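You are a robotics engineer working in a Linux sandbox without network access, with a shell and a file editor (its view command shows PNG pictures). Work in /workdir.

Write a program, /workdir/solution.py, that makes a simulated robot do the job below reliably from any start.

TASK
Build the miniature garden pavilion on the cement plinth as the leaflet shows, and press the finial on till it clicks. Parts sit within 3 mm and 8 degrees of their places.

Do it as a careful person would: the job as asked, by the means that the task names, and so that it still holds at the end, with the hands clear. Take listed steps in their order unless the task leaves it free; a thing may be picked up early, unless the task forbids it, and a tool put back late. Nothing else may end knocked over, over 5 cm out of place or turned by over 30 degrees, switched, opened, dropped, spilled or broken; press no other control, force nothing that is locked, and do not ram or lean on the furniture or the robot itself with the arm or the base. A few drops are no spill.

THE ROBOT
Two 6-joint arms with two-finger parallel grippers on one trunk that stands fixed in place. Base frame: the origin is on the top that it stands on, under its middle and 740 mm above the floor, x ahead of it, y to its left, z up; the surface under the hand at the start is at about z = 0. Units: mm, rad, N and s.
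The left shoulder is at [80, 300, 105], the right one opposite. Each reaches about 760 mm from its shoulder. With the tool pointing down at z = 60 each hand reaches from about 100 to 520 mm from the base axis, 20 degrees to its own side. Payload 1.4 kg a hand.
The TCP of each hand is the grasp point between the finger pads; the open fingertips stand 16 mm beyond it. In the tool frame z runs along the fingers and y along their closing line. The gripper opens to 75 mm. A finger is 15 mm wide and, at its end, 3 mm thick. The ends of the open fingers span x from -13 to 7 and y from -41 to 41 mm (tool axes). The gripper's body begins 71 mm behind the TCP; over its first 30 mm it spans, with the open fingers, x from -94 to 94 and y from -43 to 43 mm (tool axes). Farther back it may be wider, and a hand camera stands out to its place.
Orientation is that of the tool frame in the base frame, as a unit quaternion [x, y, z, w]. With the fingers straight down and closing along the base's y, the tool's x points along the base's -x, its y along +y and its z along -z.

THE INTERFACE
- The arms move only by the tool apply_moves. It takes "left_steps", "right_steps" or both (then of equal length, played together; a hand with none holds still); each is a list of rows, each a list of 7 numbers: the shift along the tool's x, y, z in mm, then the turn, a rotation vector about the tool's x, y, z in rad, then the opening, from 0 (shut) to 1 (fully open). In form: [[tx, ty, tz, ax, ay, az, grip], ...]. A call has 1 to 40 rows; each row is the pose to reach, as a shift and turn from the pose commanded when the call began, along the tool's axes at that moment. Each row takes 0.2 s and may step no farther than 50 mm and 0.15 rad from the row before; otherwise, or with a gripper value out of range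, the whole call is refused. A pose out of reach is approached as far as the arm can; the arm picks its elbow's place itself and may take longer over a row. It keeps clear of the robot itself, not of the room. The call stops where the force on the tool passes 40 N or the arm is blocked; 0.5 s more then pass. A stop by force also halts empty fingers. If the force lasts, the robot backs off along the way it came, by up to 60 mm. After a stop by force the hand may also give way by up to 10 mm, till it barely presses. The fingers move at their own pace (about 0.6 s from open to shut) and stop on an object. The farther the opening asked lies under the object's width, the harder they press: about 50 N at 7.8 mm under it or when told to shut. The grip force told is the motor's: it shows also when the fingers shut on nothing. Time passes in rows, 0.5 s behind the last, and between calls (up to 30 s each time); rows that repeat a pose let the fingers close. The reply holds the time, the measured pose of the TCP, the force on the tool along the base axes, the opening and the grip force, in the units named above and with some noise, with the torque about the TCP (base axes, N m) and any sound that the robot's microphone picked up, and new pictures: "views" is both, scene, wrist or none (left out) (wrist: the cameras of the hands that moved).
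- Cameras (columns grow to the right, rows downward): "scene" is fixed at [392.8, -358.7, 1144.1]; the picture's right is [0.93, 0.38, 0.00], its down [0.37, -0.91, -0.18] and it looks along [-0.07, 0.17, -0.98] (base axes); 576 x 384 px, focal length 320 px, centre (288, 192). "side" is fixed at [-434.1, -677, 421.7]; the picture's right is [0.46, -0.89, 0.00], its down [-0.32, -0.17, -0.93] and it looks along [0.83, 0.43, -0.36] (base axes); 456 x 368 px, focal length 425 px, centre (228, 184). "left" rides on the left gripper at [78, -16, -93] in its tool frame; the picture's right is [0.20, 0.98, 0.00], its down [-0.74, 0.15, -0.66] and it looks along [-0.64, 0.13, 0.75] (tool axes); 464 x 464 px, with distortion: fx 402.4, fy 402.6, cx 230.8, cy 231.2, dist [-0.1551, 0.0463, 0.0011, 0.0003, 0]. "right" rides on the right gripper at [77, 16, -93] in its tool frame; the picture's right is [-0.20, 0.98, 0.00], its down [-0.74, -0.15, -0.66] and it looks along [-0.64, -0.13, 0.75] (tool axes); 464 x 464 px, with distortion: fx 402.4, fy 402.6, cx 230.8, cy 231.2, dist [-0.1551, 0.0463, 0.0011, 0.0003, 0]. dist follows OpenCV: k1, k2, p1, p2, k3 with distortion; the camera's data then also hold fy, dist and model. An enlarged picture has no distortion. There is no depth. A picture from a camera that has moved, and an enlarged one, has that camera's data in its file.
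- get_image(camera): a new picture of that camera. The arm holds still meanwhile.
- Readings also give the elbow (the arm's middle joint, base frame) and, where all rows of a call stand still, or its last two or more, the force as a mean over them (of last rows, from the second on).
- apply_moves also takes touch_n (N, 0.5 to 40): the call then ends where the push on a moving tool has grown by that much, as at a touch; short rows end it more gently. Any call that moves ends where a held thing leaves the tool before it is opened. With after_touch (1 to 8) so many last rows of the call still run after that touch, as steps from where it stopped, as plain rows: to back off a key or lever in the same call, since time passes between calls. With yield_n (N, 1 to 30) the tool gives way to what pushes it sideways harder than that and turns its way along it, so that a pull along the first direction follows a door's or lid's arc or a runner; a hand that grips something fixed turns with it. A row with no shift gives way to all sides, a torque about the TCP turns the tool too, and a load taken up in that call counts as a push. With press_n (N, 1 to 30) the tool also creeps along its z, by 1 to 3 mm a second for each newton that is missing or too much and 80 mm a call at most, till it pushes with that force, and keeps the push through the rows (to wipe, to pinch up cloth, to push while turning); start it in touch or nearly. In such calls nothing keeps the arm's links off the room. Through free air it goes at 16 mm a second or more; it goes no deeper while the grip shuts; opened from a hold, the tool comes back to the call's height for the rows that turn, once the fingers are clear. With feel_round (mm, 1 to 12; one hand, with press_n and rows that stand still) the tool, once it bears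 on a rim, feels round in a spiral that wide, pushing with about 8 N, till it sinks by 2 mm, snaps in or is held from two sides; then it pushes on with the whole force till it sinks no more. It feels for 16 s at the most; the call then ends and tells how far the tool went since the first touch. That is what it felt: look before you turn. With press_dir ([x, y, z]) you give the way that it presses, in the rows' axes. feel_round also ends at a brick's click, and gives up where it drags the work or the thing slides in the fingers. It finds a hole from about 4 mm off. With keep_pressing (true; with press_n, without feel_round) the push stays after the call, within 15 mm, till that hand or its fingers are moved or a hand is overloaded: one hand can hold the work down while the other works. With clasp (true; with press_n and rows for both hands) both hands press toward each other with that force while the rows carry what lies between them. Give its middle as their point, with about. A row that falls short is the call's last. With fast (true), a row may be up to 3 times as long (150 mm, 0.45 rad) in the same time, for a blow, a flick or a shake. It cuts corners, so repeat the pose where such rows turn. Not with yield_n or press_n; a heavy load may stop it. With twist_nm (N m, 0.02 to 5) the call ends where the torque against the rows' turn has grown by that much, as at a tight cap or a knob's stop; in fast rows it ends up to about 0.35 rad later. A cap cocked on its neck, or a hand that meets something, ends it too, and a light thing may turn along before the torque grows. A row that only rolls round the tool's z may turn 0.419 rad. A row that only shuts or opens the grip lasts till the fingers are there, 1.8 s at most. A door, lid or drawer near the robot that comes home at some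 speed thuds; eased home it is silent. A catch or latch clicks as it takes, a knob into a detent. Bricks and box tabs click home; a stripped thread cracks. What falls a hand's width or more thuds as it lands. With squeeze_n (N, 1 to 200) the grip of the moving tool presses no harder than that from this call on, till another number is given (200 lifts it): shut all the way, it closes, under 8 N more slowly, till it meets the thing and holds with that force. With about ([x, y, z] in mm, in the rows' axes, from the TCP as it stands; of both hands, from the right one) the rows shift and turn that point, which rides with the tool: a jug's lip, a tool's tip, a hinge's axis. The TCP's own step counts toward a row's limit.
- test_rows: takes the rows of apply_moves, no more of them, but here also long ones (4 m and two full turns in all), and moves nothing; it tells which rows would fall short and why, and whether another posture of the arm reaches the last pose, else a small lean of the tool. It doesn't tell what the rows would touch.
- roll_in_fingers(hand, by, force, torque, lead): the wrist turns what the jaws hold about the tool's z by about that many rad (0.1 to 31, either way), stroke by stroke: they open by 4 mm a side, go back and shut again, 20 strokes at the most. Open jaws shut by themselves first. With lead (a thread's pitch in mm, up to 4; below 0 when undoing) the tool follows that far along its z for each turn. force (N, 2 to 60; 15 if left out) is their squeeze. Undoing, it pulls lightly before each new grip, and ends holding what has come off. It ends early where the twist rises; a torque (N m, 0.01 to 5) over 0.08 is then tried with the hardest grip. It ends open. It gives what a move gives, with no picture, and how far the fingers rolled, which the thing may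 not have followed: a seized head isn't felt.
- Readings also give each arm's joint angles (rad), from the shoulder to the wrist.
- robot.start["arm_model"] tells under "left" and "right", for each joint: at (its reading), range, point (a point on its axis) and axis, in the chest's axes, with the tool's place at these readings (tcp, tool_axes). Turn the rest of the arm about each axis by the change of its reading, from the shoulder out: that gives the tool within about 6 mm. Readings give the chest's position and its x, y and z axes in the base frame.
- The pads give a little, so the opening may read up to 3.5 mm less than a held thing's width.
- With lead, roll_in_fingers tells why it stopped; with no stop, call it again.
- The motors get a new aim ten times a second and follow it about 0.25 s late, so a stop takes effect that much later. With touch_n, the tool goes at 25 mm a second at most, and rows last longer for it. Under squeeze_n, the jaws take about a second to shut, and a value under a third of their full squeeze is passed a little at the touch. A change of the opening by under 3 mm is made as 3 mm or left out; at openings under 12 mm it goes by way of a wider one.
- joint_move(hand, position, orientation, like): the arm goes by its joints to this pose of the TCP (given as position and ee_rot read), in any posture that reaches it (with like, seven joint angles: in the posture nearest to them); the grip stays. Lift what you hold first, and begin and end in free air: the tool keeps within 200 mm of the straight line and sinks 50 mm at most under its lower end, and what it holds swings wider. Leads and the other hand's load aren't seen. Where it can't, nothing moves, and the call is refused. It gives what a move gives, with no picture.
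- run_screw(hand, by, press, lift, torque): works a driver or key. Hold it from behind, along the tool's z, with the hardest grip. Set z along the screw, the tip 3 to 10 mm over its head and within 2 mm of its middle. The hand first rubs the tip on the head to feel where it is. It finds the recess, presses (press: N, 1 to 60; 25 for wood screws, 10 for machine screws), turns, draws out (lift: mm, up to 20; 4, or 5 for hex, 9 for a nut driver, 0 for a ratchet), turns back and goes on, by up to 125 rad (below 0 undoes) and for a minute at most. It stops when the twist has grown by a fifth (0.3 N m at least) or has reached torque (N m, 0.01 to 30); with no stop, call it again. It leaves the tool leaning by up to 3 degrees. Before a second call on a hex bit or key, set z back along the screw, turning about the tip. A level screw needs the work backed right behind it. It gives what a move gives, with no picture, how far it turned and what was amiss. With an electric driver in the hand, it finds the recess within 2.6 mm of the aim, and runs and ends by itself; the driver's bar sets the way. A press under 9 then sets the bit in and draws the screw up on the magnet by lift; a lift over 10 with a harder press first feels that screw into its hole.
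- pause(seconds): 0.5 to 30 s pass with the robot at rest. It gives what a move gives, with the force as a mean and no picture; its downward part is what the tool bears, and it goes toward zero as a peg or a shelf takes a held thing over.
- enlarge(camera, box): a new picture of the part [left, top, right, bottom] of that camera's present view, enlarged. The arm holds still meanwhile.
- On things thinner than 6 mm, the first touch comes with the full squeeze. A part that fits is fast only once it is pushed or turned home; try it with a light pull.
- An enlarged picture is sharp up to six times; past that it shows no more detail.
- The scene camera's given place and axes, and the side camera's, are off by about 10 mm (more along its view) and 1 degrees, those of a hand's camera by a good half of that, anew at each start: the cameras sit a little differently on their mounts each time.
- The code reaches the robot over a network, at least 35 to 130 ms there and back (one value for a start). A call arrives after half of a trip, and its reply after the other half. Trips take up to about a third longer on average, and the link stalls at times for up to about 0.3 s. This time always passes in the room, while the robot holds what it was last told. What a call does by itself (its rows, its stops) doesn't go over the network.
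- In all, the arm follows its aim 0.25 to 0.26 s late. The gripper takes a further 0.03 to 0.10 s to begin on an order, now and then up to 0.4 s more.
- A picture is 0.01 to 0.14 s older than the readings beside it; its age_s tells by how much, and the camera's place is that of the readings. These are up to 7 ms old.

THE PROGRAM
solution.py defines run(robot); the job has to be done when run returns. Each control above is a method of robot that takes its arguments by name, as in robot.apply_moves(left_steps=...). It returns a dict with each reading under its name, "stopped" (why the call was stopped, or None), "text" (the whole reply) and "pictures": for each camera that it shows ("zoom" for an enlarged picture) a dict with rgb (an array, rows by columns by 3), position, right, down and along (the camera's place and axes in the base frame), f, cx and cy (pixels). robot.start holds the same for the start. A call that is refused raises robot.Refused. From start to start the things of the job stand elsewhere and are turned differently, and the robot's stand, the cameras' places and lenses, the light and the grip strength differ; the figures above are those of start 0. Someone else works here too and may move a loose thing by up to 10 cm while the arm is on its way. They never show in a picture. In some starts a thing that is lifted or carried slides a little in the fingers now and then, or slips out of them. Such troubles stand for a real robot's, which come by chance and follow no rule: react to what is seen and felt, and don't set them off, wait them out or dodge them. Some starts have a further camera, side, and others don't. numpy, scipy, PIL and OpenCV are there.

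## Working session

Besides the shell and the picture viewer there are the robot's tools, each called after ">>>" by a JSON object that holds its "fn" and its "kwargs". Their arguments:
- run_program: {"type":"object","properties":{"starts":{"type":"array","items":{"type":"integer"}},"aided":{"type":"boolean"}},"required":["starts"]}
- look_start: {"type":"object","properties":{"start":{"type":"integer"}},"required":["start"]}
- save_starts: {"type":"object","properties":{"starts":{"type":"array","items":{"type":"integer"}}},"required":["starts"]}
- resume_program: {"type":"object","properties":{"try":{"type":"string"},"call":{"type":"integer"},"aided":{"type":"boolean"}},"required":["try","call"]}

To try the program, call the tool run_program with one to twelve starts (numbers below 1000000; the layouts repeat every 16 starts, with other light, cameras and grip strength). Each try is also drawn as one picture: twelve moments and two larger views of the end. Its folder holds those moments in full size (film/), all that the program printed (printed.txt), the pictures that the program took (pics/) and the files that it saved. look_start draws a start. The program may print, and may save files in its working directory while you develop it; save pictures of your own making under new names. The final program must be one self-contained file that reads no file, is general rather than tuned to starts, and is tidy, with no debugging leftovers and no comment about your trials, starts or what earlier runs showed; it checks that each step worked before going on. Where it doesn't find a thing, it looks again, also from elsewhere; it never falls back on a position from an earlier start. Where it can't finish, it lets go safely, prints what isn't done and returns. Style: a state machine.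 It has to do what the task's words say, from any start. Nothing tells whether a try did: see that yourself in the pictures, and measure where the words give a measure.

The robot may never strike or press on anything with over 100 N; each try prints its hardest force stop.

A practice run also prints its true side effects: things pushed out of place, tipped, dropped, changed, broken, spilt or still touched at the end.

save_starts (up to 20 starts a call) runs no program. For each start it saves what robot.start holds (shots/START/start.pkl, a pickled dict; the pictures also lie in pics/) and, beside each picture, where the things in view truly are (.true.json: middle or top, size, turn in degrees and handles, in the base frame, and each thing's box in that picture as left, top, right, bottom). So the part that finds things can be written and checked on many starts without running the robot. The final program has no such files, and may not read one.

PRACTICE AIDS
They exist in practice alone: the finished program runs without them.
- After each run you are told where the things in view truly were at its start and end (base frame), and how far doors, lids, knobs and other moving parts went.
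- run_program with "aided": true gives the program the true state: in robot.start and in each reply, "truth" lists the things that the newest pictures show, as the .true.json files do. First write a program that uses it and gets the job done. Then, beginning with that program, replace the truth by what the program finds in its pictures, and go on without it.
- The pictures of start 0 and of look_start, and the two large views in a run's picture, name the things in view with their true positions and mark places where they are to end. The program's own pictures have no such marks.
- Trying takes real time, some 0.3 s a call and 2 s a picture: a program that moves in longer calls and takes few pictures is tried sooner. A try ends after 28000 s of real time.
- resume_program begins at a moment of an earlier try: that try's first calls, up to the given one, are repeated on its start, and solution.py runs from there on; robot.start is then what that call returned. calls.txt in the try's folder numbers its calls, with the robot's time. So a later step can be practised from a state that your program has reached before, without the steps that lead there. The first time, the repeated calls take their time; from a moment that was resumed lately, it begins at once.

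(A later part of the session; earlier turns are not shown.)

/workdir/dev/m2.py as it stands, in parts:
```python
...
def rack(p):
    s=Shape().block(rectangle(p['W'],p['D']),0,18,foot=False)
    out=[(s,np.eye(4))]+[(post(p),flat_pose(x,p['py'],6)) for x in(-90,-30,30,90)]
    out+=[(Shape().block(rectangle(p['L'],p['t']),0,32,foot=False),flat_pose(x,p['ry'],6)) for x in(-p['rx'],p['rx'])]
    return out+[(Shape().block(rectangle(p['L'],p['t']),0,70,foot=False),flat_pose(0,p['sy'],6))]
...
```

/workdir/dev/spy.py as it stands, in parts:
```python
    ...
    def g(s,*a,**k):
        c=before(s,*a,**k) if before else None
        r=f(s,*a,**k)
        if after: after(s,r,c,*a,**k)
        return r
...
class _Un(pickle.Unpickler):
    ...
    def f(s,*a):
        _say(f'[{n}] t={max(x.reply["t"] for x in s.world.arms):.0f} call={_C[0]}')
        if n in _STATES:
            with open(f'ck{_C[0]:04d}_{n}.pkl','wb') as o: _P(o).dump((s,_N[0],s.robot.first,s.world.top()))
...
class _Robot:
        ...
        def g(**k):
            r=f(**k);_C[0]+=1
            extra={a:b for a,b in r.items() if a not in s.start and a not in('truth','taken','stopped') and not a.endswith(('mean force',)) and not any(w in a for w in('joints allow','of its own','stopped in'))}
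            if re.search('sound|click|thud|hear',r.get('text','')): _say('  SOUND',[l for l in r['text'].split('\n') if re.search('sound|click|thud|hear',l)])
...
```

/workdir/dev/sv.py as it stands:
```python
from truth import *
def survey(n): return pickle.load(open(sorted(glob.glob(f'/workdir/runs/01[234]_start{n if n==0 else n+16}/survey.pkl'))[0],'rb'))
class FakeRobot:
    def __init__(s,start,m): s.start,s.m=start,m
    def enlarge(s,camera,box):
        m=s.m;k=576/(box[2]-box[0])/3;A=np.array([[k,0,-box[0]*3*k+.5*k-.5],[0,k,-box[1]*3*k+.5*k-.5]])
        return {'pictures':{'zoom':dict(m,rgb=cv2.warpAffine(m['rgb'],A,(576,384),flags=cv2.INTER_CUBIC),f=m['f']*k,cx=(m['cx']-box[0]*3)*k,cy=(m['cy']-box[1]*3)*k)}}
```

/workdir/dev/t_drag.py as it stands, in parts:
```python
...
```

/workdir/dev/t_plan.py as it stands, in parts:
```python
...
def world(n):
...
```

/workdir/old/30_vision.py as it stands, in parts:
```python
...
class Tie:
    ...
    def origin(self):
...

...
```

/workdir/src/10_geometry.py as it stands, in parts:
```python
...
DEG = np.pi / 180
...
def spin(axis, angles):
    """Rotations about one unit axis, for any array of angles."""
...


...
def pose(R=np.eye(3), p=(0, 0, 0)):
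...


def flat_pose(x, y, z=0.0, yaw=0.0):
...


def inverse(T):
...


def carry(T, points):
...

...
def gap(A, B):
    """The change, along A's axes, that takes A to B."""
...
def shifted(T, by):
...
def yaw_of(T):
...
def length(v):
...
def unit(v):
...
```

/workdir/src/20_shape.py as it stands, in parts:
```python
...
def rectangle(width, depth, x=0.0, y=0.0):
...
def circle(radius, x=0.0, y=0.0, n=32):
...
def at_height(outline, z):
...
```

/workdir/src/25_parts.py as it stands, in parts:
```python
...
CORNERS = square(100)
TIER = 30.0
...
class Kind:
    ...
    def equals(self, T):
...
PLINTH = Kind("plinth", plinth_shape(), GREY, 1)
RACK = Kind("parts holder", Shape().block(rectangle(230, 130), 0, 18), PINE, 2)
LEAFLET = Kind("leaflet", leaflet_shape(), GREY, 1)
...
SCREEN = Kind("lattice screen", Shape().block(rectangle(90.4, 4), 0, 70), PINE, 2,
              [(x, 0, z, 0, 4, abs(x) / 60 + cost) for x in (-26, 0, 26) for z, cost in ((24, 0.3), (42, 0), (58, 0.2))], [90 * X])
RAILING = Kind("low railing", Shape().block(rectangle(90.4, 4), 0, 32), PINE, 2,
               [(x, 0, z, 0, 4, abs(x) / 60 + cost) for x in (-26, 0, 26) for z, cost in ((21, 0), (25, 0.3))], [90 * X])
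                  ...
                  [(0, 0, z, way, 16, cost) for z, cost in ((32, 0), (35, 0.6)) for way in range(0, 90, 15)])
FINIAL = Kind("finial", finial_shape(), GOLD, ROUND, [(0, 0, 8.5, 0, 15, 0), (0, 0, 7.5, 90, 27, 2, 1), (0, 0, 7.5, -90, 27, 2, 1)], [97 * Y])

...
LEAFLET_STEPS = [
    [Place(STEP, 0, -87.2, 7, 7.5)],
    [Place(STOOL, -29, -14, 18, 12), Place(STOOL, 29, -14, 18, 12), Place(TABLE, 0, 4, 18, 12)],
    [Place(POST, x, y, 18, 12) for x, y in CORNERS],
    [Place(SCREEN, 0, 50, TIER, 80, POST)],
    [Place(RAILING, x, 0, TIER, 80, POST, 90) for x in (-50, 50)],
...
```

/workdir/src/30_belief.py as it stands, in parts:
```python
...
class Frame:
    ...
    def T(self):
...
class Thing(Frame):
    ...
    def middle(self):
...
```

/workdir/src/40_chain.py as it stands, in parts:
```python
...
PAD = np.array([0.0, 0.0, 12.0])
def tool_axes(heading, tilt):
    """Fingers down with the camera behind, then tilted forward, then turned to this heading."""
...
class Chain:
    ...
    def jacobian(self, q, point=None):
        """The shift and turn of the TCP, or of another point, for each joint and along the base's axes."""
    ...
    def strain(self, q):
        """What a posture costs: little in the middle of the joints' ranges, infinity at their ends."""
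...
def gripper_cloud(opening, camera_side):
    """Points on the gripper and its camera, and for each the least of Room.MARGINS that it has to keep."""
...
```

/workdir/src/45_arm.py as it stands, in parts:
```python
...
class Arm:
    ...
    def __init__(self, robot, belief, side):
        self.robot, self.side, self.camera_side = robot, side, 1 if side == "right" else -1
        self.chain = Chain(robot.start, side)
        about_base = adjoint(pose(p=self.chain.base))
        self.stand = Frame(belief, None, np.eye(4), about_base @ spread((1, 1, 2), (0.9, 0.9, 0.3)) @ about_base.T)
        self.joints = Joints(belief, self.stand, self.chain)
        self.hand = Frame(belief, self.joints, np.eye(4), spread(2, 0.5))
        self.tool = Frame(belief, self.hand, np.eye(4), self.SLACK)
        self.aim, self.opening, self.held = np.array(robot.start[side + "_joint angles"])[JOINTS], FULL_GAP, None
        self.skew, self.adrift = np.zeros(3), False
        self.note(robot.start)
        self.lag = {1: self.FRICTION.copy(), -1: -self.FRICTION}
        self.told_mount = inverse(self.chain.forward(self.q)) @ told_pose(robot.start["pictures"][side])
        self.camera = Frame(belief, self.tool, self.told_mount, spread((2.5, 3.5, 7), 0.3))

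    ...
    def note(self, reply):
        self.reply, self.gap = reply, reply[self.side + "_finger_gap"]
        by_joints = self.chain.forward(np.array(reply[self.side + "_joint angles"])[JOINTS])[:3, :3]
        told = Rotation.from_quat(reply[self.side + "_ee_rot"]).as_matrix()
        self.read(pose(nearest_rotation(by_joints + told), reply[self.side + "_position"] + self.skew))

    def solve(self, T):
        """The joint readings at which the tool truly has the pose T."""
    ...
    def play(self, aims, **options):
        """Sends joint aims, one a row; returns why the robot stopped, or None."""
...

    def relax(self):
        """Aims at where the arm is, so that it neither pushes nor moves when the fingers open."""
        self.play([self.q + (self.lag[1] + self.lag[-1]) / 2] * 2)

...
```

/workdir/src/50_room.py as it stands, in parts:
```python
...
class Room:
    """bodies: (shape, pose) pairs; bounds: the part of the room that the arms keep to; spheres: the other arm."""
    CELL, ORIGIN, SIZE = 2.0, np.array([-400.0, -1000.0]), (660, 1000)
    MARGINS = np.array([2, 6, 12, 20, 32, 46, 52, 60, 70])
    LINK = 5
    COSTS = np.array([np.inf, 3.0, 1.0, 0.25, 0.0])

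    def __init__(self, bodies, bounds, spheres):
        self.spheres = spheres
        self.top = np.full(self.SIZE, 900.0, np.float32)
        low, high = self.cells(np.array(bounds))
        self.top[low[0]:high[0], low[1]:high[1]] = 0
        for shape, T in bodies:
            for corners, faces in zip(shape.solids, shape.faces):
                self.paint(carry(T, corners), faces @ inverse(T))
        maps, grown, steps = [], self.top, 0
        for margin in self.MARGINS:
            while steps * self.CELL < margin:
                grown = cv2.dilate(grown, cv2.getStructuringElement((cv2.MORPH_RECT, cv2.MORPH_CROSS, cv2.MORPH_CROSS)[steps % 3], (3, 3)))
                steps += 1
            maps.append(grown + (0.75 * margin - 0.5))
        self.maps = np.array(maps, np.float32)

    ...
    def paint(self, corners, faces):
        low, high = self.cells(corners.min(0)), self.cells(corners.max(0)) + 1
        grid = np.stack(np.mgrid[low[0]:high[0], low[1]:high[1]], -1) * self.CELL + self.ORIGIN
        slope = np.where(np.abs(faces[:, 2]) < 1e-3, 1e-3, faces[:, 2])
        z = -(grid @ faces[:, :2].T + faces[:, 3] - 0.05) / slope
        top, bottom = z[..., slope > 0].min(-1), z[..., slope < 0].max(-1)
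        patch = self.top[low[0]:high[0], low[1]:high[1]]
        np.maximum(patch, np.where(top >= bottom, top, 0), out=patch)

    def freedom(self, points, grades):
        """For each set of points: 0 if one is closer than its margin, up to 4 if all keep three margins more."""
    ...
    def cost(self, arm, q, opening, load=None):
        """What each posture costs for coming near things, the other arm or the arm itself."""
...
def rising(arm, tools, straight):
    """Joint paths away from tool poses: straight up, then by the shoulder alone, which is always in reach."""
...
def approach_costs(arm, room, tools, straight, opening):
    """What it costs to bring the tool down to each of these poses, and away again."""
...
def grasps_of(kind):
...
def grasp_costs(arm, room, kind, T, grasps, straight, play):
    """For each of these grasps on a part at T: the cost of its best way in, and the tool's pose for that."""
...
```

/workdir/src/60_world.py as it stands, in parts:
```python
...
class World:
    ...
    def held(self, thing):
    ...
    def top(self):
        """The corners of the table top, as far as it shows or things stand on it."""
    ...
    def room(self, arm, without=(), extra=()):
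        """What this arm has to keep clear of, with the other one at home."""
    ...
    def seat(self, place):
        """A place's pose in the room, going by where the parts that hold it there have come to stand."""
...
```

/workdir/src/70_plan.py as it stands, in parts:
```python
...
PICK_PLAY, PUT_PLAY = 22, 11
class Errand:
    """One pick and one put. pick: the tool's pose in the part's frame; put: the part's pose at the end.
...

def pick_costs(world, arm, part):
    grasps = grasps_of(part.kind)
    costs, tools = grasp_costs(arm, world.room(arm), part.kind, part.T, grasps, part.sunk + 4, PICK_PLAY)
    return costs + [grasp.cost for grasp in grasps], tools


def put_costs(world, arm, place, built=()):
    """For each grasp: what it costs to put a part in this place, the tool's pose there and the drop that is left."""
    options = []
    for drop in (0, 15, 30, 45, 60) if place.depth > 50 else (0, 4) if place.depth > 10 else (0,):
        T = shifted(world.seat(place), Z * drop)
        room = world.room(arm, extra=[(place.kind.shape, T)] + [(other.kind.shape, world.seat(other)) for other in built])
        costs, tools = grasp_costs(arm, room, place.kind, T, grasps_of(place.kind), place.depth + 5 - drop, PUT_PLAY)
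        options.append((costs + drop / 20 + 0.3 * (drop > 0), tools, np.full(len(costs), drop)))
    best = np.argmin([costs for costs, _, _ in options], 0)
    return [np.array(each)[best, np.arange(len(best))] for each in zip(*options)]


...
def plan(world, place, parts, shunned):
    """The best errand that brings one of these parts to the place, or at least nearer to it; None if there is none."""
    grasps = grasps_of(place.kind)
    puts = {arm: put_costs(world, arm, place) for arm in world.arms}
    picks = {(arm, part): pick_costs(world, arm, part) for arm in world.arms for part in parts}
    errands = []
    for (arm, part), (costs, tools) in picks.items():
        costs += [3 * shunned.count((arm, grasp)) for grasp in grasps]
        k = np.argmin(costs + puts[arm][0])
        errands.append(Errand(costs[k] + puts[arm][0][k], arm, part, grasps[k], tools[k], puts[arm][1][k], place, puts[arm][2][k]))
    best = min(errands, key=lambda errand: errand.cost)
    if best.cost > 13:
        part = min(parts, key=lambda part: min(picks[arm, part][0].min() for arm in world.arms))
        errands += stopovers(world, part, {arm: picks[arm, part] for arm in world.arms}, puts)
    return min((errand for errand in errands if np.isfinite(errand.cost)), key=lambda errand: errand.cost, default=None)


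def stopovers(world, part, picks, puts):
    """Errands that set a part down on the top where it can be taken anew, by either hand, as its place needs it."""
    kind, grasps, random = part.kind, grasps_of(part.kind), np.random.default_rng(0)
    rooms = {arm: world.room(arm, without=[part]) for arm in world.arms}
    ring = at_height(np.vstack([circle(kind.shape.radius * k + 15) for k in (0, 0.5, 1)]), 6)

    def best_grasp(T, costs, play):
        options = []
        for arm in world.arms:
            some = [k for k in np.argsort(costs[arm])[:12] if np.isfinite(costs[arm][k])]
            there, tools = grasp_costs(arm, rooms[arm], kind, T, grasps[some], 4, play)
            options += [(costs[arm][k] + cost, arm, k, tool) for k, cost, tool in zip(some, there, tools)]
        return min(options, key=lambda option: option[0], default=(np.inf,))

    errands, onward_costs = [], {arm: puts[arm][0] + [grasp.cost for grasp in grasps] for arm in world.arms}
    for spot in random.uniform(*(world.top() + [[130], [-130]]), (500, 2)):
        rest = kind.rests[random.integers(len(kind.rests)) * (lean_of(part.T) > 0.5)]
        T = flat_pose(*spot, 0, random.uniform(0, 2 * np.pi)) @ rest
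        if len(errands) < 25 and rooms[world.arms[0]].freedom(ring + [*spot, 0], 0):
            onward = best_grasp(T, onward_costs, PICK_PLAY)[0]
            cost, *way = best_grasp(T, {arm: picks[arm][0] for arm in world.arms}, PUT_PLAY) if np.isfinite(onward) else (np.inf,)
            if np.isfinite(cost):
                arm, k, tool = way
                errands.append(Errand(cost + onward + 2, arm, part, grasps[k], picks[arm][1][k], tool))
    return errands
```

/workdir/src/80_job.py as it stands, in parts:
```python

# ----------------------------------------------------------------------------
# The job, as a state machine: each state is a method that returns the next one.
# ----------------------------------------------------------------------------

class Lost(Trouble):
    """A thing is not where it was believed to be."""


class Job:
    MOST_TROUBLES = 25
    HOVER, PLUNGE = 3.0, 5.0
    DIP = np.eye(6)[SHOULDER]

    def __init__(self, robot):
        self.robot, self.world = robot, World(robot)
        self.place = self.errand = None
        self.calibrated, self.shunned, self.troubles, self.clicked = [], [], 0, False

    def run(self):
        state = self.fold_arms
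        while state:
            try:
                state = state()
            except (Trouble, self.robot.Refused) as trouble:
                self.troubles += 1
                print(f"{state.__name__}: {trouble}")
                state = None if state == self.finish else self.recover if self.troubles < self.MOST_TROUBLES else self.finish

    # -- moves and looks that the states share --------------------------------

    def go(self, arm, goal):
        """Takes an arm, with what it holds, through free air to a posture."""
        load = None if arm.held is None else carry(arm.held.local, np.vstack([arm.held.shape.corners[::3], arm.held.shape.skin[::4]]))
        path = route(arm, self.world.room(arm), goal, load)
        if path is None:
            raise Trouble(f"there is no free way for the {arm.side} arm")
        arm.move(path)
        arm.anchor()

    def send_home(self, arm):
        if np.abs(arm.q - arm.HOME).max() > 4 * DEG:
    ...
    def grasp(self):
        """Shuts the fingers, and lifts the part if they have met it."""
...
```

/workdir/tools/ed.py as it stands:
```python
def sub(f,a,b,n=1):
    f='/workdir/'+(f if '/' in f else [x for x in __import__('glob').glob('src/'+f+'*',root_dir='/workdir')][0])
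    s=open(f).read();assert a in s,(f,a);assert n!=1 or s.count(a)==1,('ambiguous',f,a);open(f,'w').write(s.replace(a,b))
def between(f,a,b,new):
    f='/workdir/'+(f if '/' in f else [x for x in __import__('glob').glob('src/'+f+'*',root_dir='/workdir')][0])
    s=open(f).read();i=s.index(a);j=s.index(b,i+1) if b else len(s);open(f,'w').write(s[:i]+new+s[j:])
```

```bash
cd /workdir/dev; (OMP_NUM_THREADS=1 python3 t_plan.py 0 1 2 3 4 5 6 7 > /tmp/a.txt 2>&1 &) ; OMP_NUM_THREADS=1 timeout 560 python3 t_plan.py 8 9 10 11 12 13 14 15 > /tmp/b.txt 2>&1; sleep 20; cat /tmp/a.txt /tmp/b.txt | sed 's/stoo/S/g; s/post/P/g; s/rail/R/g; s/bloc/step/; s/tabl/T/'
```

```text
0 step:r10/12:r20/7 S:r20/7d4 S:r30/7d4 T:r20/6 P:r40/8 P:r30/8 P:r30/8 P:r30/8 scre:*** R:r40/7 R:r20/7 fram:r30/9 roof:r40/7 roof:r40/8 fini:r60/10 16s
1 step:r10/8 S:r20/5d4 S:r40/6d4 T:r20/6 P:l20/8 P:r30/8 P:l10/8 P:l10/8 scre:l30/7 R:l20/7 R:r40/8 fram:l0/8 roof:r20/7 roof:r30/8 fini:r60/11 16s
2 step:l30/12 S:r20/4d4 S:r10/5d4 T:r10/6 P:r20/8 P:r20/8 P:r20/8 P:r30/8 scre:r40/8 R:r20/6 R:r20/6 fram:r30/9 roof:r30/7 roof:r30/7 fini:r-70/17 19s
3 step:r20/12:l20/7 T:r20/6 S:l40/6d4 S:l20/5d4 P:l20/8 P:l10/8 P:l10/8 P:l10/8 scre:l30/7 R:l20/6 R:l20/7 fram:l0/7 roof:r40/7 roof:r40/8 fini:r60/10 18s
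4 step:r-20/9 S:r30/5d4 T:r20/6 S:r30/5d4 P:r10/8 P:r20/8 P:r30/8 P:l20/8 scre:r30/7 R:r20/6 R:r20/7 fram:l30/9 roof:r20/7 roof:r30/7 fini:r60/10 14s
5 step:r10/8 S:r-20/6d4 S:r40/5d4 T:r0/6 P:l30/8 P:r20/8 P:r30/8 P:l10/9 scre:r40/8 R:l20/6 R:r30/8d15 fram:l20/9 roof:r20/7 roof:r40/7 fini:r60/10 15s
6 step:r20/12:r20/8 S:r20/4d4 S:r20/5d4 T:r20/6 P:r30/8 P:l20/8 P:r30/8 P:l20/8 scre:l30/7 R:l30/8d15 R:l20/6 fram:l10/9 roof:r30/7 roof:r30/8 fini:r10/22:r60/10 19s
7 step:l30/8 S:r10/5d4 T:r0/7 S:r20/5d4 P:r30/8 P:r30/8 P:r40/8 P:l30/10 scre:r40/7 R:r40/7 R:r40/8 fram:l30/9 roof:r30/7 roof:r30/8 fini:r-20/24:r60/10 17s
8 step:r10/7 S:r10/6d4 S:r10/7 T:r10/7 P:r20/8 P:r20/8 P:r20/8 P:r30/8 scre:r30/6 R:r40/11 R:r20/7 fram:r30/9 roof:r30/7 roof:r30/7 fini:r-120/26:r60/10 20s
9 step:r10/8 S:r40/5d4 S:r20/5d4 T:r10/6 P:r20/8 P:r20/8 P:r20/8 P:r20/8 scre:r20/7 R:r20/6 R:r20/6 fram:r0/7 roof:r30/7 roof:r30/7 fini:*** 17s
10 step:l20/8 S:l20/5d4 S:l20/5d4 T:l20/6 P:l30/8 P:l30/8 P:l20/8 P:l20/9 scre:l30/7 R:*** R:l40/9 fram:l30/9 roof:l30/7 roof:l30/9 fini:l90/11 15s
11 step:r0/7 T:r10/7 S:r40/5d4 S:r10/5d4 P:r30/8 P:r30/8 P:r20/8 P:r30/8 scre:r30/7 R:*** R:r20/8 fram:r30/9 roof:r30/8 roof:r30/8 fini:r60/10 15s
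12 step:r0/7 T:r10/6 S:r20/6d4 P:r20/8 P:r20/8 P:r20/8 P:r20/8 scre:r30/6 R:r40/8 R:r20/7 fram:r30/9 roof:r30/7 roof:r40/7 11s
13 step:r-20/9 S:r30/7d4 T:r10/6 P:r20/8 P:l20/8 P:r30/8 P:l10/11:r20/8 scre:r40/7 R:r20/7 R:r40/8 fram:r30/9 roof:r30/7 roof:r40/7 fini:r-70/17 16s
14 step:r20/7 S:r20/5d4 T:r10/6 S:r20/5d4 P:r30/8 P:r30/8 P:r30/8 P:l-10/12:r20/8 scre:r30/7 R:*** R:r20/7 fram:r30/9 roof:r30/7 roof:r40/7 fini:r60/10 16s
15 step:r10/12:r20/7 S:r-10/5d4 S:r-10/6d4 T:r20/6 P:r20/8 P:r20/8 P:r20/8 P:r30/8 scre:r40/7 R:r20/6 R:r20/6 fram:r10/8 roof:r30/7 roof:r30/7 fini:r80/11 15s
```

```bash
cd /workdir/dev; cat > t1.py <<'E'
from t_plan import *
np.set_printoptions(suppress=True,linewidth=200)
for n in 0,10,11,14,5,6:
    w=world(n);print('layout',n,'plinth',w.plinth.T[:2,3].round(),round(yaw_of(w.plinth.T)/DEG),'rack',w.rack.T[:2,3].round(),(w.arms[0].chain.limits/DEG).round().tolist() if n==0 else '')
    for pl in LEAFLET_STEPS[3]+LEAFLET_STEPS[4]:
        for a in w.arms:
            G=grasps_of(pl.kind);T=shifted(w.seat(pl),Z*83);tools=pl.kind.equals(T)@np.array([g.T for g in G]).reshape(-1,1,4,4)
            q=a.solve(tools);room=np.minimum(q-a.chain.limits[:,0],a.chain.limits[:,1]-q)/DEG;room[...,2]=(q[...,2]+a.chain.crook)/DEG/2-4;room[...,4]=room[...,4]/3-2;r=np.nan_to_num(room.min(-1),nan=-99)
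            r[tools[...,2,2]>.3]=-99;k=np.unravel_index(r.argmax(),r.shape)
            if r.max()>-30 and r.max()<12: print('   ',pl.kind.name,pl.T[:2,3],a.side,'r',round(length((T[:3,3]-a.chain.base)[:2])),'room',r.max().round(1),'tilt',G[k[0]].tilt,carry(G[k[0]].T,PAD).round(),(q[k]/DEG).round())
for n in 2,6,7,8,9,13:
    w=world(n);f=[p for p in w.parts if p.kind is FINIAL][0];G=grasps_of(FINIAL)
    print(n,'finial',f.middle.round(),f.T[:3,2].round(2),'plinth',w.plinth.T[:2,3].round(),'near',[(t.kind.name,round(length(t.middle-f.middle))) for t in w.things if t.kind in(PLINTH,RACK,LEAFLET)])
    for t in w.parts:
        if t is not f: t.known=False
    for a in w.arms:
        c=pick_costs(w,a,f)[0];print('   ',a.side,[(G[k].tilt,G[k].width,round(c[k])) for k in np.flatnonzero(np.isfinite(c))])
E
python3 t1.py
```

```text
layout 0 plinth [ 525. -192.] -82 rack [253.  78.] [[-115.0, 115.0], [-88.0, 118.0], [2.0, 175.0], [-88.0, 88.0], [2.0, 178.0], [-118.0, 118.0]]
    lattice screen [ 0. 50.] left r 707 room 10.9 tilt 100 [ 0.  0. 24.] [ 32.  67.  54. -47.  41.  12.]
    low railing [-50.   0.] left r 637 room 7.4 tilt 70 [-26.   0.  21.] [ 59.  57.  38.  37. 150.  39.]
layout 10 plinth [495. 189.] 179 rack [199. 449.] 
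    lattice screen [ 0. 50.] right r 617 room 10.3 tilt 60 [-26.   0.  24.] [ 58.  51.  42.  45. 138.  40.]
    low railing [-50.   0.] left r 497 room -2.6 tilt -60 [-26.   0.  21.] [-4. 61. 38. 91. 30. 79.]
    low railing [-50.   0.] right r 688 room 9.5 tilt 100 [26.  0. 21.] [ 35.  71.  47. -46.  37.  14.]
layout 11 plinth [ 489. -210.] -4 rack [252.  65.] 
    lattice screen [ 0. 50.] left r 632 room 11.5 tilt 70 [26.  0. 24.] [ 56.  53.  48.  19. 138.  24.]
    low railing [50.  0.] left r 702 room 7.8 tilt 100 [ 0.  0. 21.] [ 34.  76.  39. -45.  31.  17.]
    low railing [50.  0.] right r 487 room 7.4 tilt -60 [-26.   0.  21.] [-8. 52. 53. 80. 30. 83.]
layout 14 plinth [ 467. -148.] 6 rack [197. 153.] 
    lattice screen [ 0. 50.] left r 566 room 11.1 tilt 60 [26.  0. 24.] [ 54.  45.  52.  41. 139.  41.]
    low railing [50.  0.] right r 483 room 4.4 tilt -60 [-26.   0.  21.] [ 1. 54. 51. 84. 30. 80.]
layout 5 plinth [ 214. -118.] 172 rack [234. 162.] 
layout 6 plinth [310. -65.] -5 rack [272. 164.] 
2 finial [  90. -554.    7.] [-0.47  0.88 -0.12] plinth [ 385. -186.] near [('leaflet', 912), ('plinth', 463), ('parts holder', 632)]
    left []
    right [(-120, 15, 10), (-110, 15, 9), (-100, 15, 9), (-90, 15, 9), (-80, 15, 9), (-70, 15, 9), (-60, 27, 11), (-50, 27, 11), (-40, 27, 8), (-30, 27, 7), (-20, 27, 7), (-10, 27, 6), (0, 27, 6), (10, 27, 6), (20, 27, 6), (30, 27, 6), (40, 27, 7), (50, 27, 7), (60, 27, 8), (-60, 27, 11), (-50, 27, 11), (-40, 27, 8), (-30, 27, 7), (-20, 27, 7), (-10, 27, 6), (0, 27, 6), (10, 27, 6), (20, 27, 6), (30, 27, 6), (40, 27, 7), (50, 27, 7), (60, 27, 8)]
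6 finial [ 531. -416.    7.] [ 0.48  0.87 -0.12] plinth [310. -65.] near [('leaflet', 661), ('plinth', 403), ('parts holder', 635)]
    left []
    right [(-120, 15, 10), (-110, 15, 10), (-100, 15, 10), (-90, 15, 10), (-80, 15, 13), (100, 15, 7), (110, 15, 7), (120, 15, 7), (-20, 27, 7), (-10, 27, 6), (0, 27, 6), (10, 27, 6), (20, 27, 6), (30, 27, 6), (40, 27, 6), (50, 27, 7)]
7 finial [ 550. -195.    7.] [ 0.26 -0.96 -0.12] plinth [426. -77.] near [('leaflet', 446), ('plinth', 184), ('parts holder', 489)]
    left []
    right [(-110, 15, 12), (-100, 15, 11), (-90, 15, 12), (100, 15, 10), (110, 15, 9), (120, 15, 9), (-20, 27, 8), (-10, 27, 6), (0, 27, 6), (10, 27, 6), (20, 27, 6), (30, 27, 6), (40, 27, 6), (50, 27, 7)]
8 finial [ 449. -332.    7.] [ 0.26  0.96 -0.12] plinth [ 403. -208.] near [('leaflet', 531), ('plinth', 147), ('parts holder', 440)]
    left []
    right [(-120, 15, 9), (-110, 15, 9), (-100, 15, 9), (-90, 15, 9), (-80, 15, 10), (-70, 15, 10), (80, 15, 6), (90, 15, 6), (100, 15, 6), (110, 15, 6), (120, 15, 6), (-60, 27, 11), (-50, 27, 12), (-40, 27, 8), (-30, 27, 7), (-20, 27, 7), (-10, 27, 6), (0, 27, 6), (10, 27, 6), (20, 27, 6), (30, 27, 6), (40, 27, 6), (50, 27, 7), (60, 27, 8)]
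9 finial [ 613. -528.    7.] [-0.45 -0.88 -0.12] plinth [ 401. -222.] near [('leaflet', 641), ('plinth', 363), ('parts holder', 693)]
    left []
    right []
13 finial [ 541. -253.    7.] [-0.71 -0.69 -0.12] plinth [ 368. -102.] near [('leaflet', 538), ('plinth', 243), ('parts holder', 506)]
    left []
    right [(-90, 15, 10), (-80, 15, 9), (-70, 15, 9), (-60, 27, 12), (-40, 27, 8), (-20, 27, 7), (-10, 27, 6), (0, 27, 6), (10, 27, 6), (20, 27, 6), (30, 27, 6), (40, 27, 7), (50, 27, 7), (60, 27, 9), (0, 27, 8), (20, 27, 7), (30, 27, 9)]
```

```bash
cd /workdir/dev; OMP_NUM_THREADS=1 python3 t_drag.py 0 10 11 14; cat > t1.py <<'E'
from t_plan import *
w=world(9);print(w.top());f=[p for p in w.parts if p.kind is FINIAL][0];a=w.arms[1];G=grasps_of(FINIAL)
for g in G:
    if g.width==27 and g.tilt in(20,40,50):
        tools=FINIAL.equals(f.T)@g.T;tools=tools[(tools[:,2,2]<.3)&(abs(tools[:,2,1])<.2)]
        P=rising(a,tools,4);print(g.tilt,len(tools),a.chain.strain(P).max(-1).round(),[w.room(a).cost(a,p,49) for p in P if np.isfinite(p).all()][:2])
E
python3 t1.py
```

```text
layout 0 477
   0 ['11/7/7', 'inf/7/7', 'inf/7/7', 'inf/7/7', '15/7/7']
   20 ['10/7/6', 'inf/7/6', 'inf/7/6', 'inf/6/7', '12/6/7']
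   40 ['8/7/6', 'inf/7/6', 'inf/6/6', '14/6/6', '11/6/7']
layout 10 449
   0 ['6/inf/9', '7/inf/inf', '7/inf/9', '7/11/7', '7/9/7']
   20 ['6/inf/8', '6/inf/11', '7/inf/7', '7/10/7', '7/8/6']
   40 ['6/inf/7', '6/inf/9', '7/15/7', '7/9/7', '7/8/6']
layout 11 438
   0 ['7/7/8', '7/7/9', '7/8/inf', '7/11/inf', '7/9/inf']
   20 ['7/7/8', '7/7/8', '7/7/14', '7/9/inf', '7/8/inf']
   40 ['7/6/8', '7/7/8', '7/7/12', '7/8/inf', '7/7/inf']
layout 14 435
   0 ['7/7/8', '7/7/9', '7/8/inf', '7/10/13', '6/8/10']
   20 ['7/6/8', '7/7/8', '7/7/inf', '6/10/11', '6/7/10']
   40 ['7/6/8', '7/7/8', '7/7/12', '6/8/10', '6/7/10']
[[ -50. -830.]
 [ 745.  430.]]
20 14 [inf  1.  0.  0.  1.  2. inf inf inf inf inf inf inf inf] [array([ inf, 1.  , 1.  , 0.25, 0.  , 0.  ]), array([ inf,  inf,  inf,  inf, 3.  , 0.25])]
40 13 [ 1.  0.  0.  1. inf inf inf inf inf inf inf inf inf] [array([ inf,  inf, 3.  , 0.25, 0.  , 0.  ]), array([inf, inf, inf, inf, inf,  3.])]
50 12 [ 0.  0.  1.  2. inf inf inf inf inf inf inf  1.] [array([ inf,  inf,  inf,  inf, 3.  , 0.25]), array([inf, inf, inf, inf, inf, inf])]
20 14 [inf inf inf inf inf inf inf inf inf inf inf inf inf inf] [array([3.  , 1.  , 1.  , 0.25, 0.  , 0.  ]), array([3.  , 1.  , 1.  , 0.25, 0.  , 0.  ])]
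40 13 [inf inf inf inf inf inf inf inf inf inf inf inf inf] [array([ inf, 1.  , 1.  , 0.25, 0.  , 0.  ]), array([ inf,  inf,  inf, 1.  , 0.25, 0.  ])]
50 12 [inf inf inf inf inf inf inf inf inf inf inf inf] [array([3.  , 1.  , 1.  , 0.25, 0.  , 0.  ]), array([ inf, 3.  , 1.  , 0.25, 0.  , 0.  ])]
```

```bash
cd /workdir/dev; cat > t1.py <<'E'
from t_plan import *
np.set_printoptions(suppress=True,linewidth=200)
w=world(9);f=[p for p in w.parts if p.kind is FINIAL][0];a=w.arms[1];G=grasps_of(FINIAL);R=w.room(a)
print(f.T.round(2))
for g in G:
    if g.width==27 and g.tilt in(30,):
      for T in FINIAL.equals(f.T)@g.T:
        if T[2,2]<.3 and abs(T[2,1])<.2:
            P=rising(a,T,4);pts,gr=gripper_cloud(49,1);Q=carry(T,pts);k=(Q[:,2]-3*gr).argmin()
            print(T[:3,2].round(2),T[2,1].round(2),a.chain.strain(P).max().round(),R.cost(a,P,49) if np.isfinite(P).all() else '',pts[k].round(),Q[k].round(1))
E
python3 t1.py
```

```text
[[   0.06    0.89   -0.45  619.08]
 [   0.11   -0.45   -0.88 -516.06]
 [  -0.99    0.     -0.12    8.71]
 [   0.      0.      0.      1.  ]]
[ 0.45 -0.23 -0.87] -0.0 3.0 [ inf 1.   1.   0.25 0.   0.  ] [ 6. 24. 16.] [ 621.  -504.6    0.9]
[ 0.62 -0.34 -0.71] 0.0 1.0 [ inf  inf  inf 3.   0.25 0.  ] [  6. -27.  16.] [ 598.3 -551.1    0.1]
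[ 0.75 -0.43 -0.5 ] 0.02 0.0 [inf inf inf inf inf  3.] [ 112.   -1. -108.] [ 474.9 -447.2  -29. ]
[ 0.82 -0.5  -0.27] 0.04 0.0 [inf inf inf inf inf inf] [ 112.   -1. -108.] [ 490.5 -449.6  -68.8]
[ 0.84 -0.55 -0.01] 0.06 1.0 [inf inf inf inf inf inf] [ 112.   -1. -108.] [ 514.6 -457.1 -103.4]
[ 0.79 -0.56  0.25] 0.09 inf [inf inf inf inf inf inf] [ 112.   -1. -108.] [ 545.5 -469.2 -130.4]
[-0.93  0.36 -0.02] 0.18 inf  [-94. -45. -62.] [ 674.2 -580.6  -92.5]
[-0.89  0.37 -0.27] 0.15 inf  [-94. -50. -52.] [ 682.2 -594.3  -72.6]
[-0.79  0.35 -0.51] 0.12 inf  [-94. -50. -52.] [ 695.4 -604.6  -46.5]
[-0.63  0.3  -0.71] 0.09 inf  [-94. -50. -52.] [ 701.8 -612.   -17. ]
[-0.44  0.22 -0.87] 0.06 inf  [ -4. -28.  16.] [ 605.2 -554.1    0.1]
[-0.22  0.13 -0.97] 0.04 inf  [ -4. -28.  16.] [ 605.9 -554.6    1.5]
[ 0.01  0.01 -1.  ] 0.02 inf  [  6. -27.  16.] [ 596.5 -550.6    3. ]
[ 0.24 -0.11 -0.97] 0.0 inf  [  6. -27.  16.] [ 596.9 -550.7    1.9]
[-0.45  0.23 -0.87] 0.0 inf  [ 6. 24. 16.] [ 605.  -551.4    0.9]
[-0.23  0.13 -0.97] -0.0 inf  [ 6. 27. 16.] [ 604.1 -554.4    1.9]
[ 0.    0.02 -1.  ] -0.02 inf  [ 6. 27. 16.] [ 604.4 -554.6    3. ]
[ 0.23 -0.1  -0.97] -0.04 inf [3.   1.   1.   0.25 0.   0.  ] [-4. 28. 16.] [ 595.7 -549.4    1.5]
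[ 0.44 -0.22 -0.87] -0.06 inf [ inf  inf 1.   0.25 0.   0.  ] [-4. 28. 16.] [ 596.5 -549.6    0.1]
[ 0.62 -0.33 -0.71] -0.09 inf [inf inf inf inf inf  1.] [-94.  50. -52.] [ 492.8 -505.5  -17. ]
[ 0.75 -0.43 -0.51] -0.12 inf [inf inf inf inf inf inf] [-94.  50. -52.] [ 502.6 -506.4  -46.5]
[ 0.82 -0.5  -0.27] -0.15 inf [inf inf inf inf inf inf] [-94.  50. -52.] [ 518.7 -511.   -72.6]
[ 0.84 -0.54 -0.02] -0.18 inf [inf inf inf inf inf inf] [-94.  45. -62.] [ 534.5 -509.4  -92.5]
[-0.92  0.31  0.25] -0.09 inf  [ 112.   33. -108.] [ 689.2 -577.9 -133.3]
[-0.93  0.36 -0.01] -0.06 inf  [ 112.   33. -108.] [ 716.8 -595.8 -105.3]
[-0.89  0.37 -0.27] -0.04 inf  [ 112.   33. -108.] [ 736.4 -610.7  -70. ]
[-0.79  0.35 -0.5 ] -0.02 inf  [ 112.   33. -108.] [ 746.8 -621.5  -29.6]
[-0.64  0.3  -0.71] -0.0 inf  [ 6. 27. 16.] [ 602.9 -553.5    0.1]
```

```bash
cd /workdir; cp -r src old/src_023; PYTHONPATH=tools python3 - <<'E'
from ed import *
sub('25','[(0, 0, 8.5, 0, 15, 0), (0, 0, 7.5, 90','[(0, 0, 10, 0, 15, 0), (0, 0, 7.5, 90')
sub('50','self.top[low[0]:high[0], low[1]:high[1]] = 0','self.top[low[0]:high[0], low[1]:high[1]] = self.FLOOR')
sub('50','np.where(top >= bottom, top, 0)','np.where(top >= bottom, top, self.FLOOR)')
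sub('50','    LINK = 5\n','    FLOOR, LINK = -1.0, 5\n')
sub('45','''        self.skew, self.adrift = np.zeros(3), False
''','''        self.skew, self.adrift, self.heard = np.zeros(3), False, ""
''')
sub('45','''        self.reply, self.gap = reply, reply[self.side + "_finger_gap"]
''','''        self.reply, self.gap = reply, reply[self.side + "_finger_gap"]
        self.heard += str(reply.get("heard") or "")
''')
sub('45','''    def relax(self):
        """Aims at where the arm is, so that it neither pushes nor moves when the fingers open."""
''','''    def lean(self, point, force):
        """How far the aim has to lie beyond the joints for the tool to put this force on a point."""
        return force @ self.chain.jacobian(self.q + self.joints.offsets, point)[:3] / self.STIFFNESS

    def relax(self):
        """Aims at where the arm is, so that it neither pushes nor moves when the fingers open."""
        while (np.abs(self.aim - self.q) > self.FRICTION + 3 * DEG).any() and not self.play([(self.aim + self.q) / 2] * 3):
            pass
''')
# ---- planning
between('70','def pick_costs','def put_costs','''def pick_costs(world, arm, part):
    """For each grasp: what it costs to take the part by it, and the tool's pose for that."""
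    grasps = grasps_of(part.kind)
    if world.held(part):
        costs = np.where((grasps == nearest_grasp(part)) & (arm.held is part), 4.0, np.inf)
        return costs, np.array([part.T @ grasp.T for grasp in grasps])
    costs, tools = grasp_costs(arm, world.room(arm), part.kind, part.T, grasps, part.sunk + 4, PICK_PLAY)
    return costs + [grasp.cost for grasp in grasps], tools


def nearest_grasp(part):
    """The grasp that is most like the way in which a held part sits in the fingers."""
    pads = pose(p=PAD)
    return min(grasps_of(part.kind), key=lambda grasp: length(gap(pads, part.local @ grasp.T @ pads) * [1, 1, 1, 40, 40, 40]))


''')
sub('70','''        costs += [3 * shunned.count((arm, grasp)) for grasp in grasps]
        k = np.argmin(costs + puts[arm][0])
        errands.append(Errand(costs[k] + puts[arm][0][k], arm, part,''','''        dislike = [sum(3 / (1 + abs(grasp.tilt - other.tilt) / 10) for hand, other in shunned if hand is arm) for grasp in grasps]
        costs += np.array(dislike) * (2 if world.held(part) else 1)
        k = np.argmin(costs + puts[arm][0])
        errands.append(Errand(costs[k] + puts[arm][0][k], arm, part,''')
sub('70','''errands.append(Errand(cost + onward + 2, arm,''','''errands.append(Errand(cost + onward + 2 + 8 * (kind in (SCREEN, RAILING)), arm,''')
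open('/workdir/src/75_pull.py','w').write('''

# ----------------------------------------------------------------------------
# A panel that stands square across the arm's reach, and far, can't be put in.
# Then the empty plinth is drawn a little nearer and turned, by its sockets.
# ----------------------------------------------------------------------------

PLINTH_MIDDLE = flat_pose(0, -15)
MOST_SHIFT, MOST_TURN = 42.0, 26 * DEG


def panel_cost(world, picks):
    """What the hardest panel costs with the plinth where it is believed to be."""
    posts, panels = LEAFLET_STEPS[2], LEAFLET_STEPS[3] + LEAFLET_STEPS[4]
    return max(min(np.min(picks[arm, place.kind] + put_costs(world, arm, place, posts)[0]) for arm in world.arms) for place in panels)


def panel_picks(world):
    return {(arm, kind): np.min([pick_costs(world, arm, part)[0] for part in world.parts if part.kind is kind], 0)
            for arm in world.arms for kind in (SCREEN, RAILING)}


def plinth_fits(room, middles):
    """Whether the plinth is clear of other things with its middle at each of these poses."""
    corners = rectangle(164, 194)
    outline = at_height(np.linspace(corners, np.roll(corners, 1, 0), 20).reshape(-1, 2), 6)
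    return room.freedom(carry(middles, outline), 1) > 0


def better_stand(world):
    """A pose for the plinth's middle, close to the present one, at which all panels can be put in; None if this one will do."""
    plinth, picks = world.plinth, panel_picks(world)
    here, room = plinth.local, world.room(world.arms[0], without=[plinth])
    options = [(panel_cost(world, picks) - 3, None)]
    if options[0][0] > 11:
        inward = min((arm.chain.base - plinth.middle for arm in world.arms), key=length) * [1, 1, 0]
        for shift, degrees in ((shift, degrees) for shift in (15, 34) for degrees in (-23, -15, 0, 15, 23)):
            middle = shifted(here @ PLINTH_MIDDLE @ flat_pose(0, 0, 0, degrees * DEG), unit(inward) * shift)
            if plinth_fits(room, middle):
                plinth.local = middle @ inverse(PLINTH_MIDDLE)
                options.append((panel_cost(world, picks) + shift / 40 + abs(degrees) / 20, middle))
        plinth.local = here
    return min(options, key=lambda option: option[0])[1]


def dragged(middles, socket, way, steps=6):
    """The poses that the plinth's middle passes through as a socket, given from that middle, is drawn along a way."""
    passed = []
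    for _ in range(steps):
        arm = (middles[..., :3, :3] @ socket[..., None])[..., 0] * [1, 1, 0]
        angle = np.cross(arm, way / steps)[..., 2] / (SLIDING_RADIUS ** 2 + (arm ** 2).sum(-1))
        middles = pose(spin(Z, angle) @ middles[..., :3, :3], middles[..., :3, 3] + way / steps - angle[..., None] * np.cross(Z, arm))
        passed.append(middles)
    return np.stack(passed, -3)


SLIDING_RADIUS = 95.0


class Pull:
    """One pull on the plinth with shut fingers. pick: the tool's pose in the plinth's frame, just over a socket."""

    def __init__(self, arm, part, pick, way):
        self.arm, self.part, self.pick, self.way = arm, part, pick, way


def plan_pull(world, origin, goal):
    """The first of the two pulls that bring the plinth's middle nearest to goal without straying far from origin."""
    plinth, pulls = world.plinth, []
    for corner in at_height(CORNERS, TIER + 4):
        R = tool_axes(np.arange(4)[:, None] * np.pi / 2, np.arange(0, 31, 10) * DEG).reshape(-1, 3, 3)
        picks = pose(R, corner - R @ (16 * Z))
        costs = np.array([approach_costs(arm, world.room(arm), plinth.T @ picks, 4, 0) for arm in world.arms]) - 8 * R[:, 2, 2]
        side, k = np.unravel_index(costs.argmin(), costs.shape)
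        arm, ways = world.arms[side], np.vstack([at_height(circle(r, n=16), 0) for r in (12, 24, 36, 50)])
        ends = arm.solve(shifted((plinth.T @ picks[k])[None].repeat(len(ways), 0), ways - 11 * Z))
        free = np.isfinite(costs.min() + arm.chain.strain(ends))
        free[free] = np.isfinite(world.room(arm, without=[plinth]).cost(arm, ends[free], 0))
        pulls += [(Pull(arm, plinth, picks[k], way), corner - PLINTH_MIDDLE[:3, 3]) for way in ways[free]]
    if not pulls:
        return None

    def apart(A, B):
        return np.linalg.norm(A[..., :2, 3] - B[:2, 3], axis=-1), np.arccos(np.clip(A[..., :3, 0] @ B[:3, 0], -1, 1))

    def miss(middles):
        shift, angle = apart(middles, goal)
        return np.hypot(shift, 200 * angle)

    sockets, ways = np.array([socket for _, socket in pulls]), np.array([pull.way for pull, _ in pulls])
    first = dragged((plinth.T @ PLINTH_MIDDLE)[None].repeat(len(pulls), 0), sockets, ways)
    second = dragged(first[:, -1:].repeat(len(pulls), 1), sockets, ways, 3)[:, :, -1]
    shift, angle = apart(first[:, -1], origin)
    allowed = plinth_fits(world.room(world.arms[0], without=[plinth]), first).all(1) & (shift < MOST_SHIFT) & (angle < MOST_TURN)
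    scores = np.where(allowed, np.minimum(miss(first[:, -1]), miss(second).min(1) + 4) + 0.3 * miss(first[:, -1]), np.inf)
    return pulls[scores.argmin()][0] if scores.min() < 1.3 * miss(plinth.T @ PLINTH_MIDDLE) - 3 else None
''')
E
sed -n '/def sweep/,/def calibrate/p' src/80_job.py | head -3
```

```text
    def sweep(self):
        """Looks over the table with the hands' cameras for what the scene camera did not show."""
        world = self.world
```

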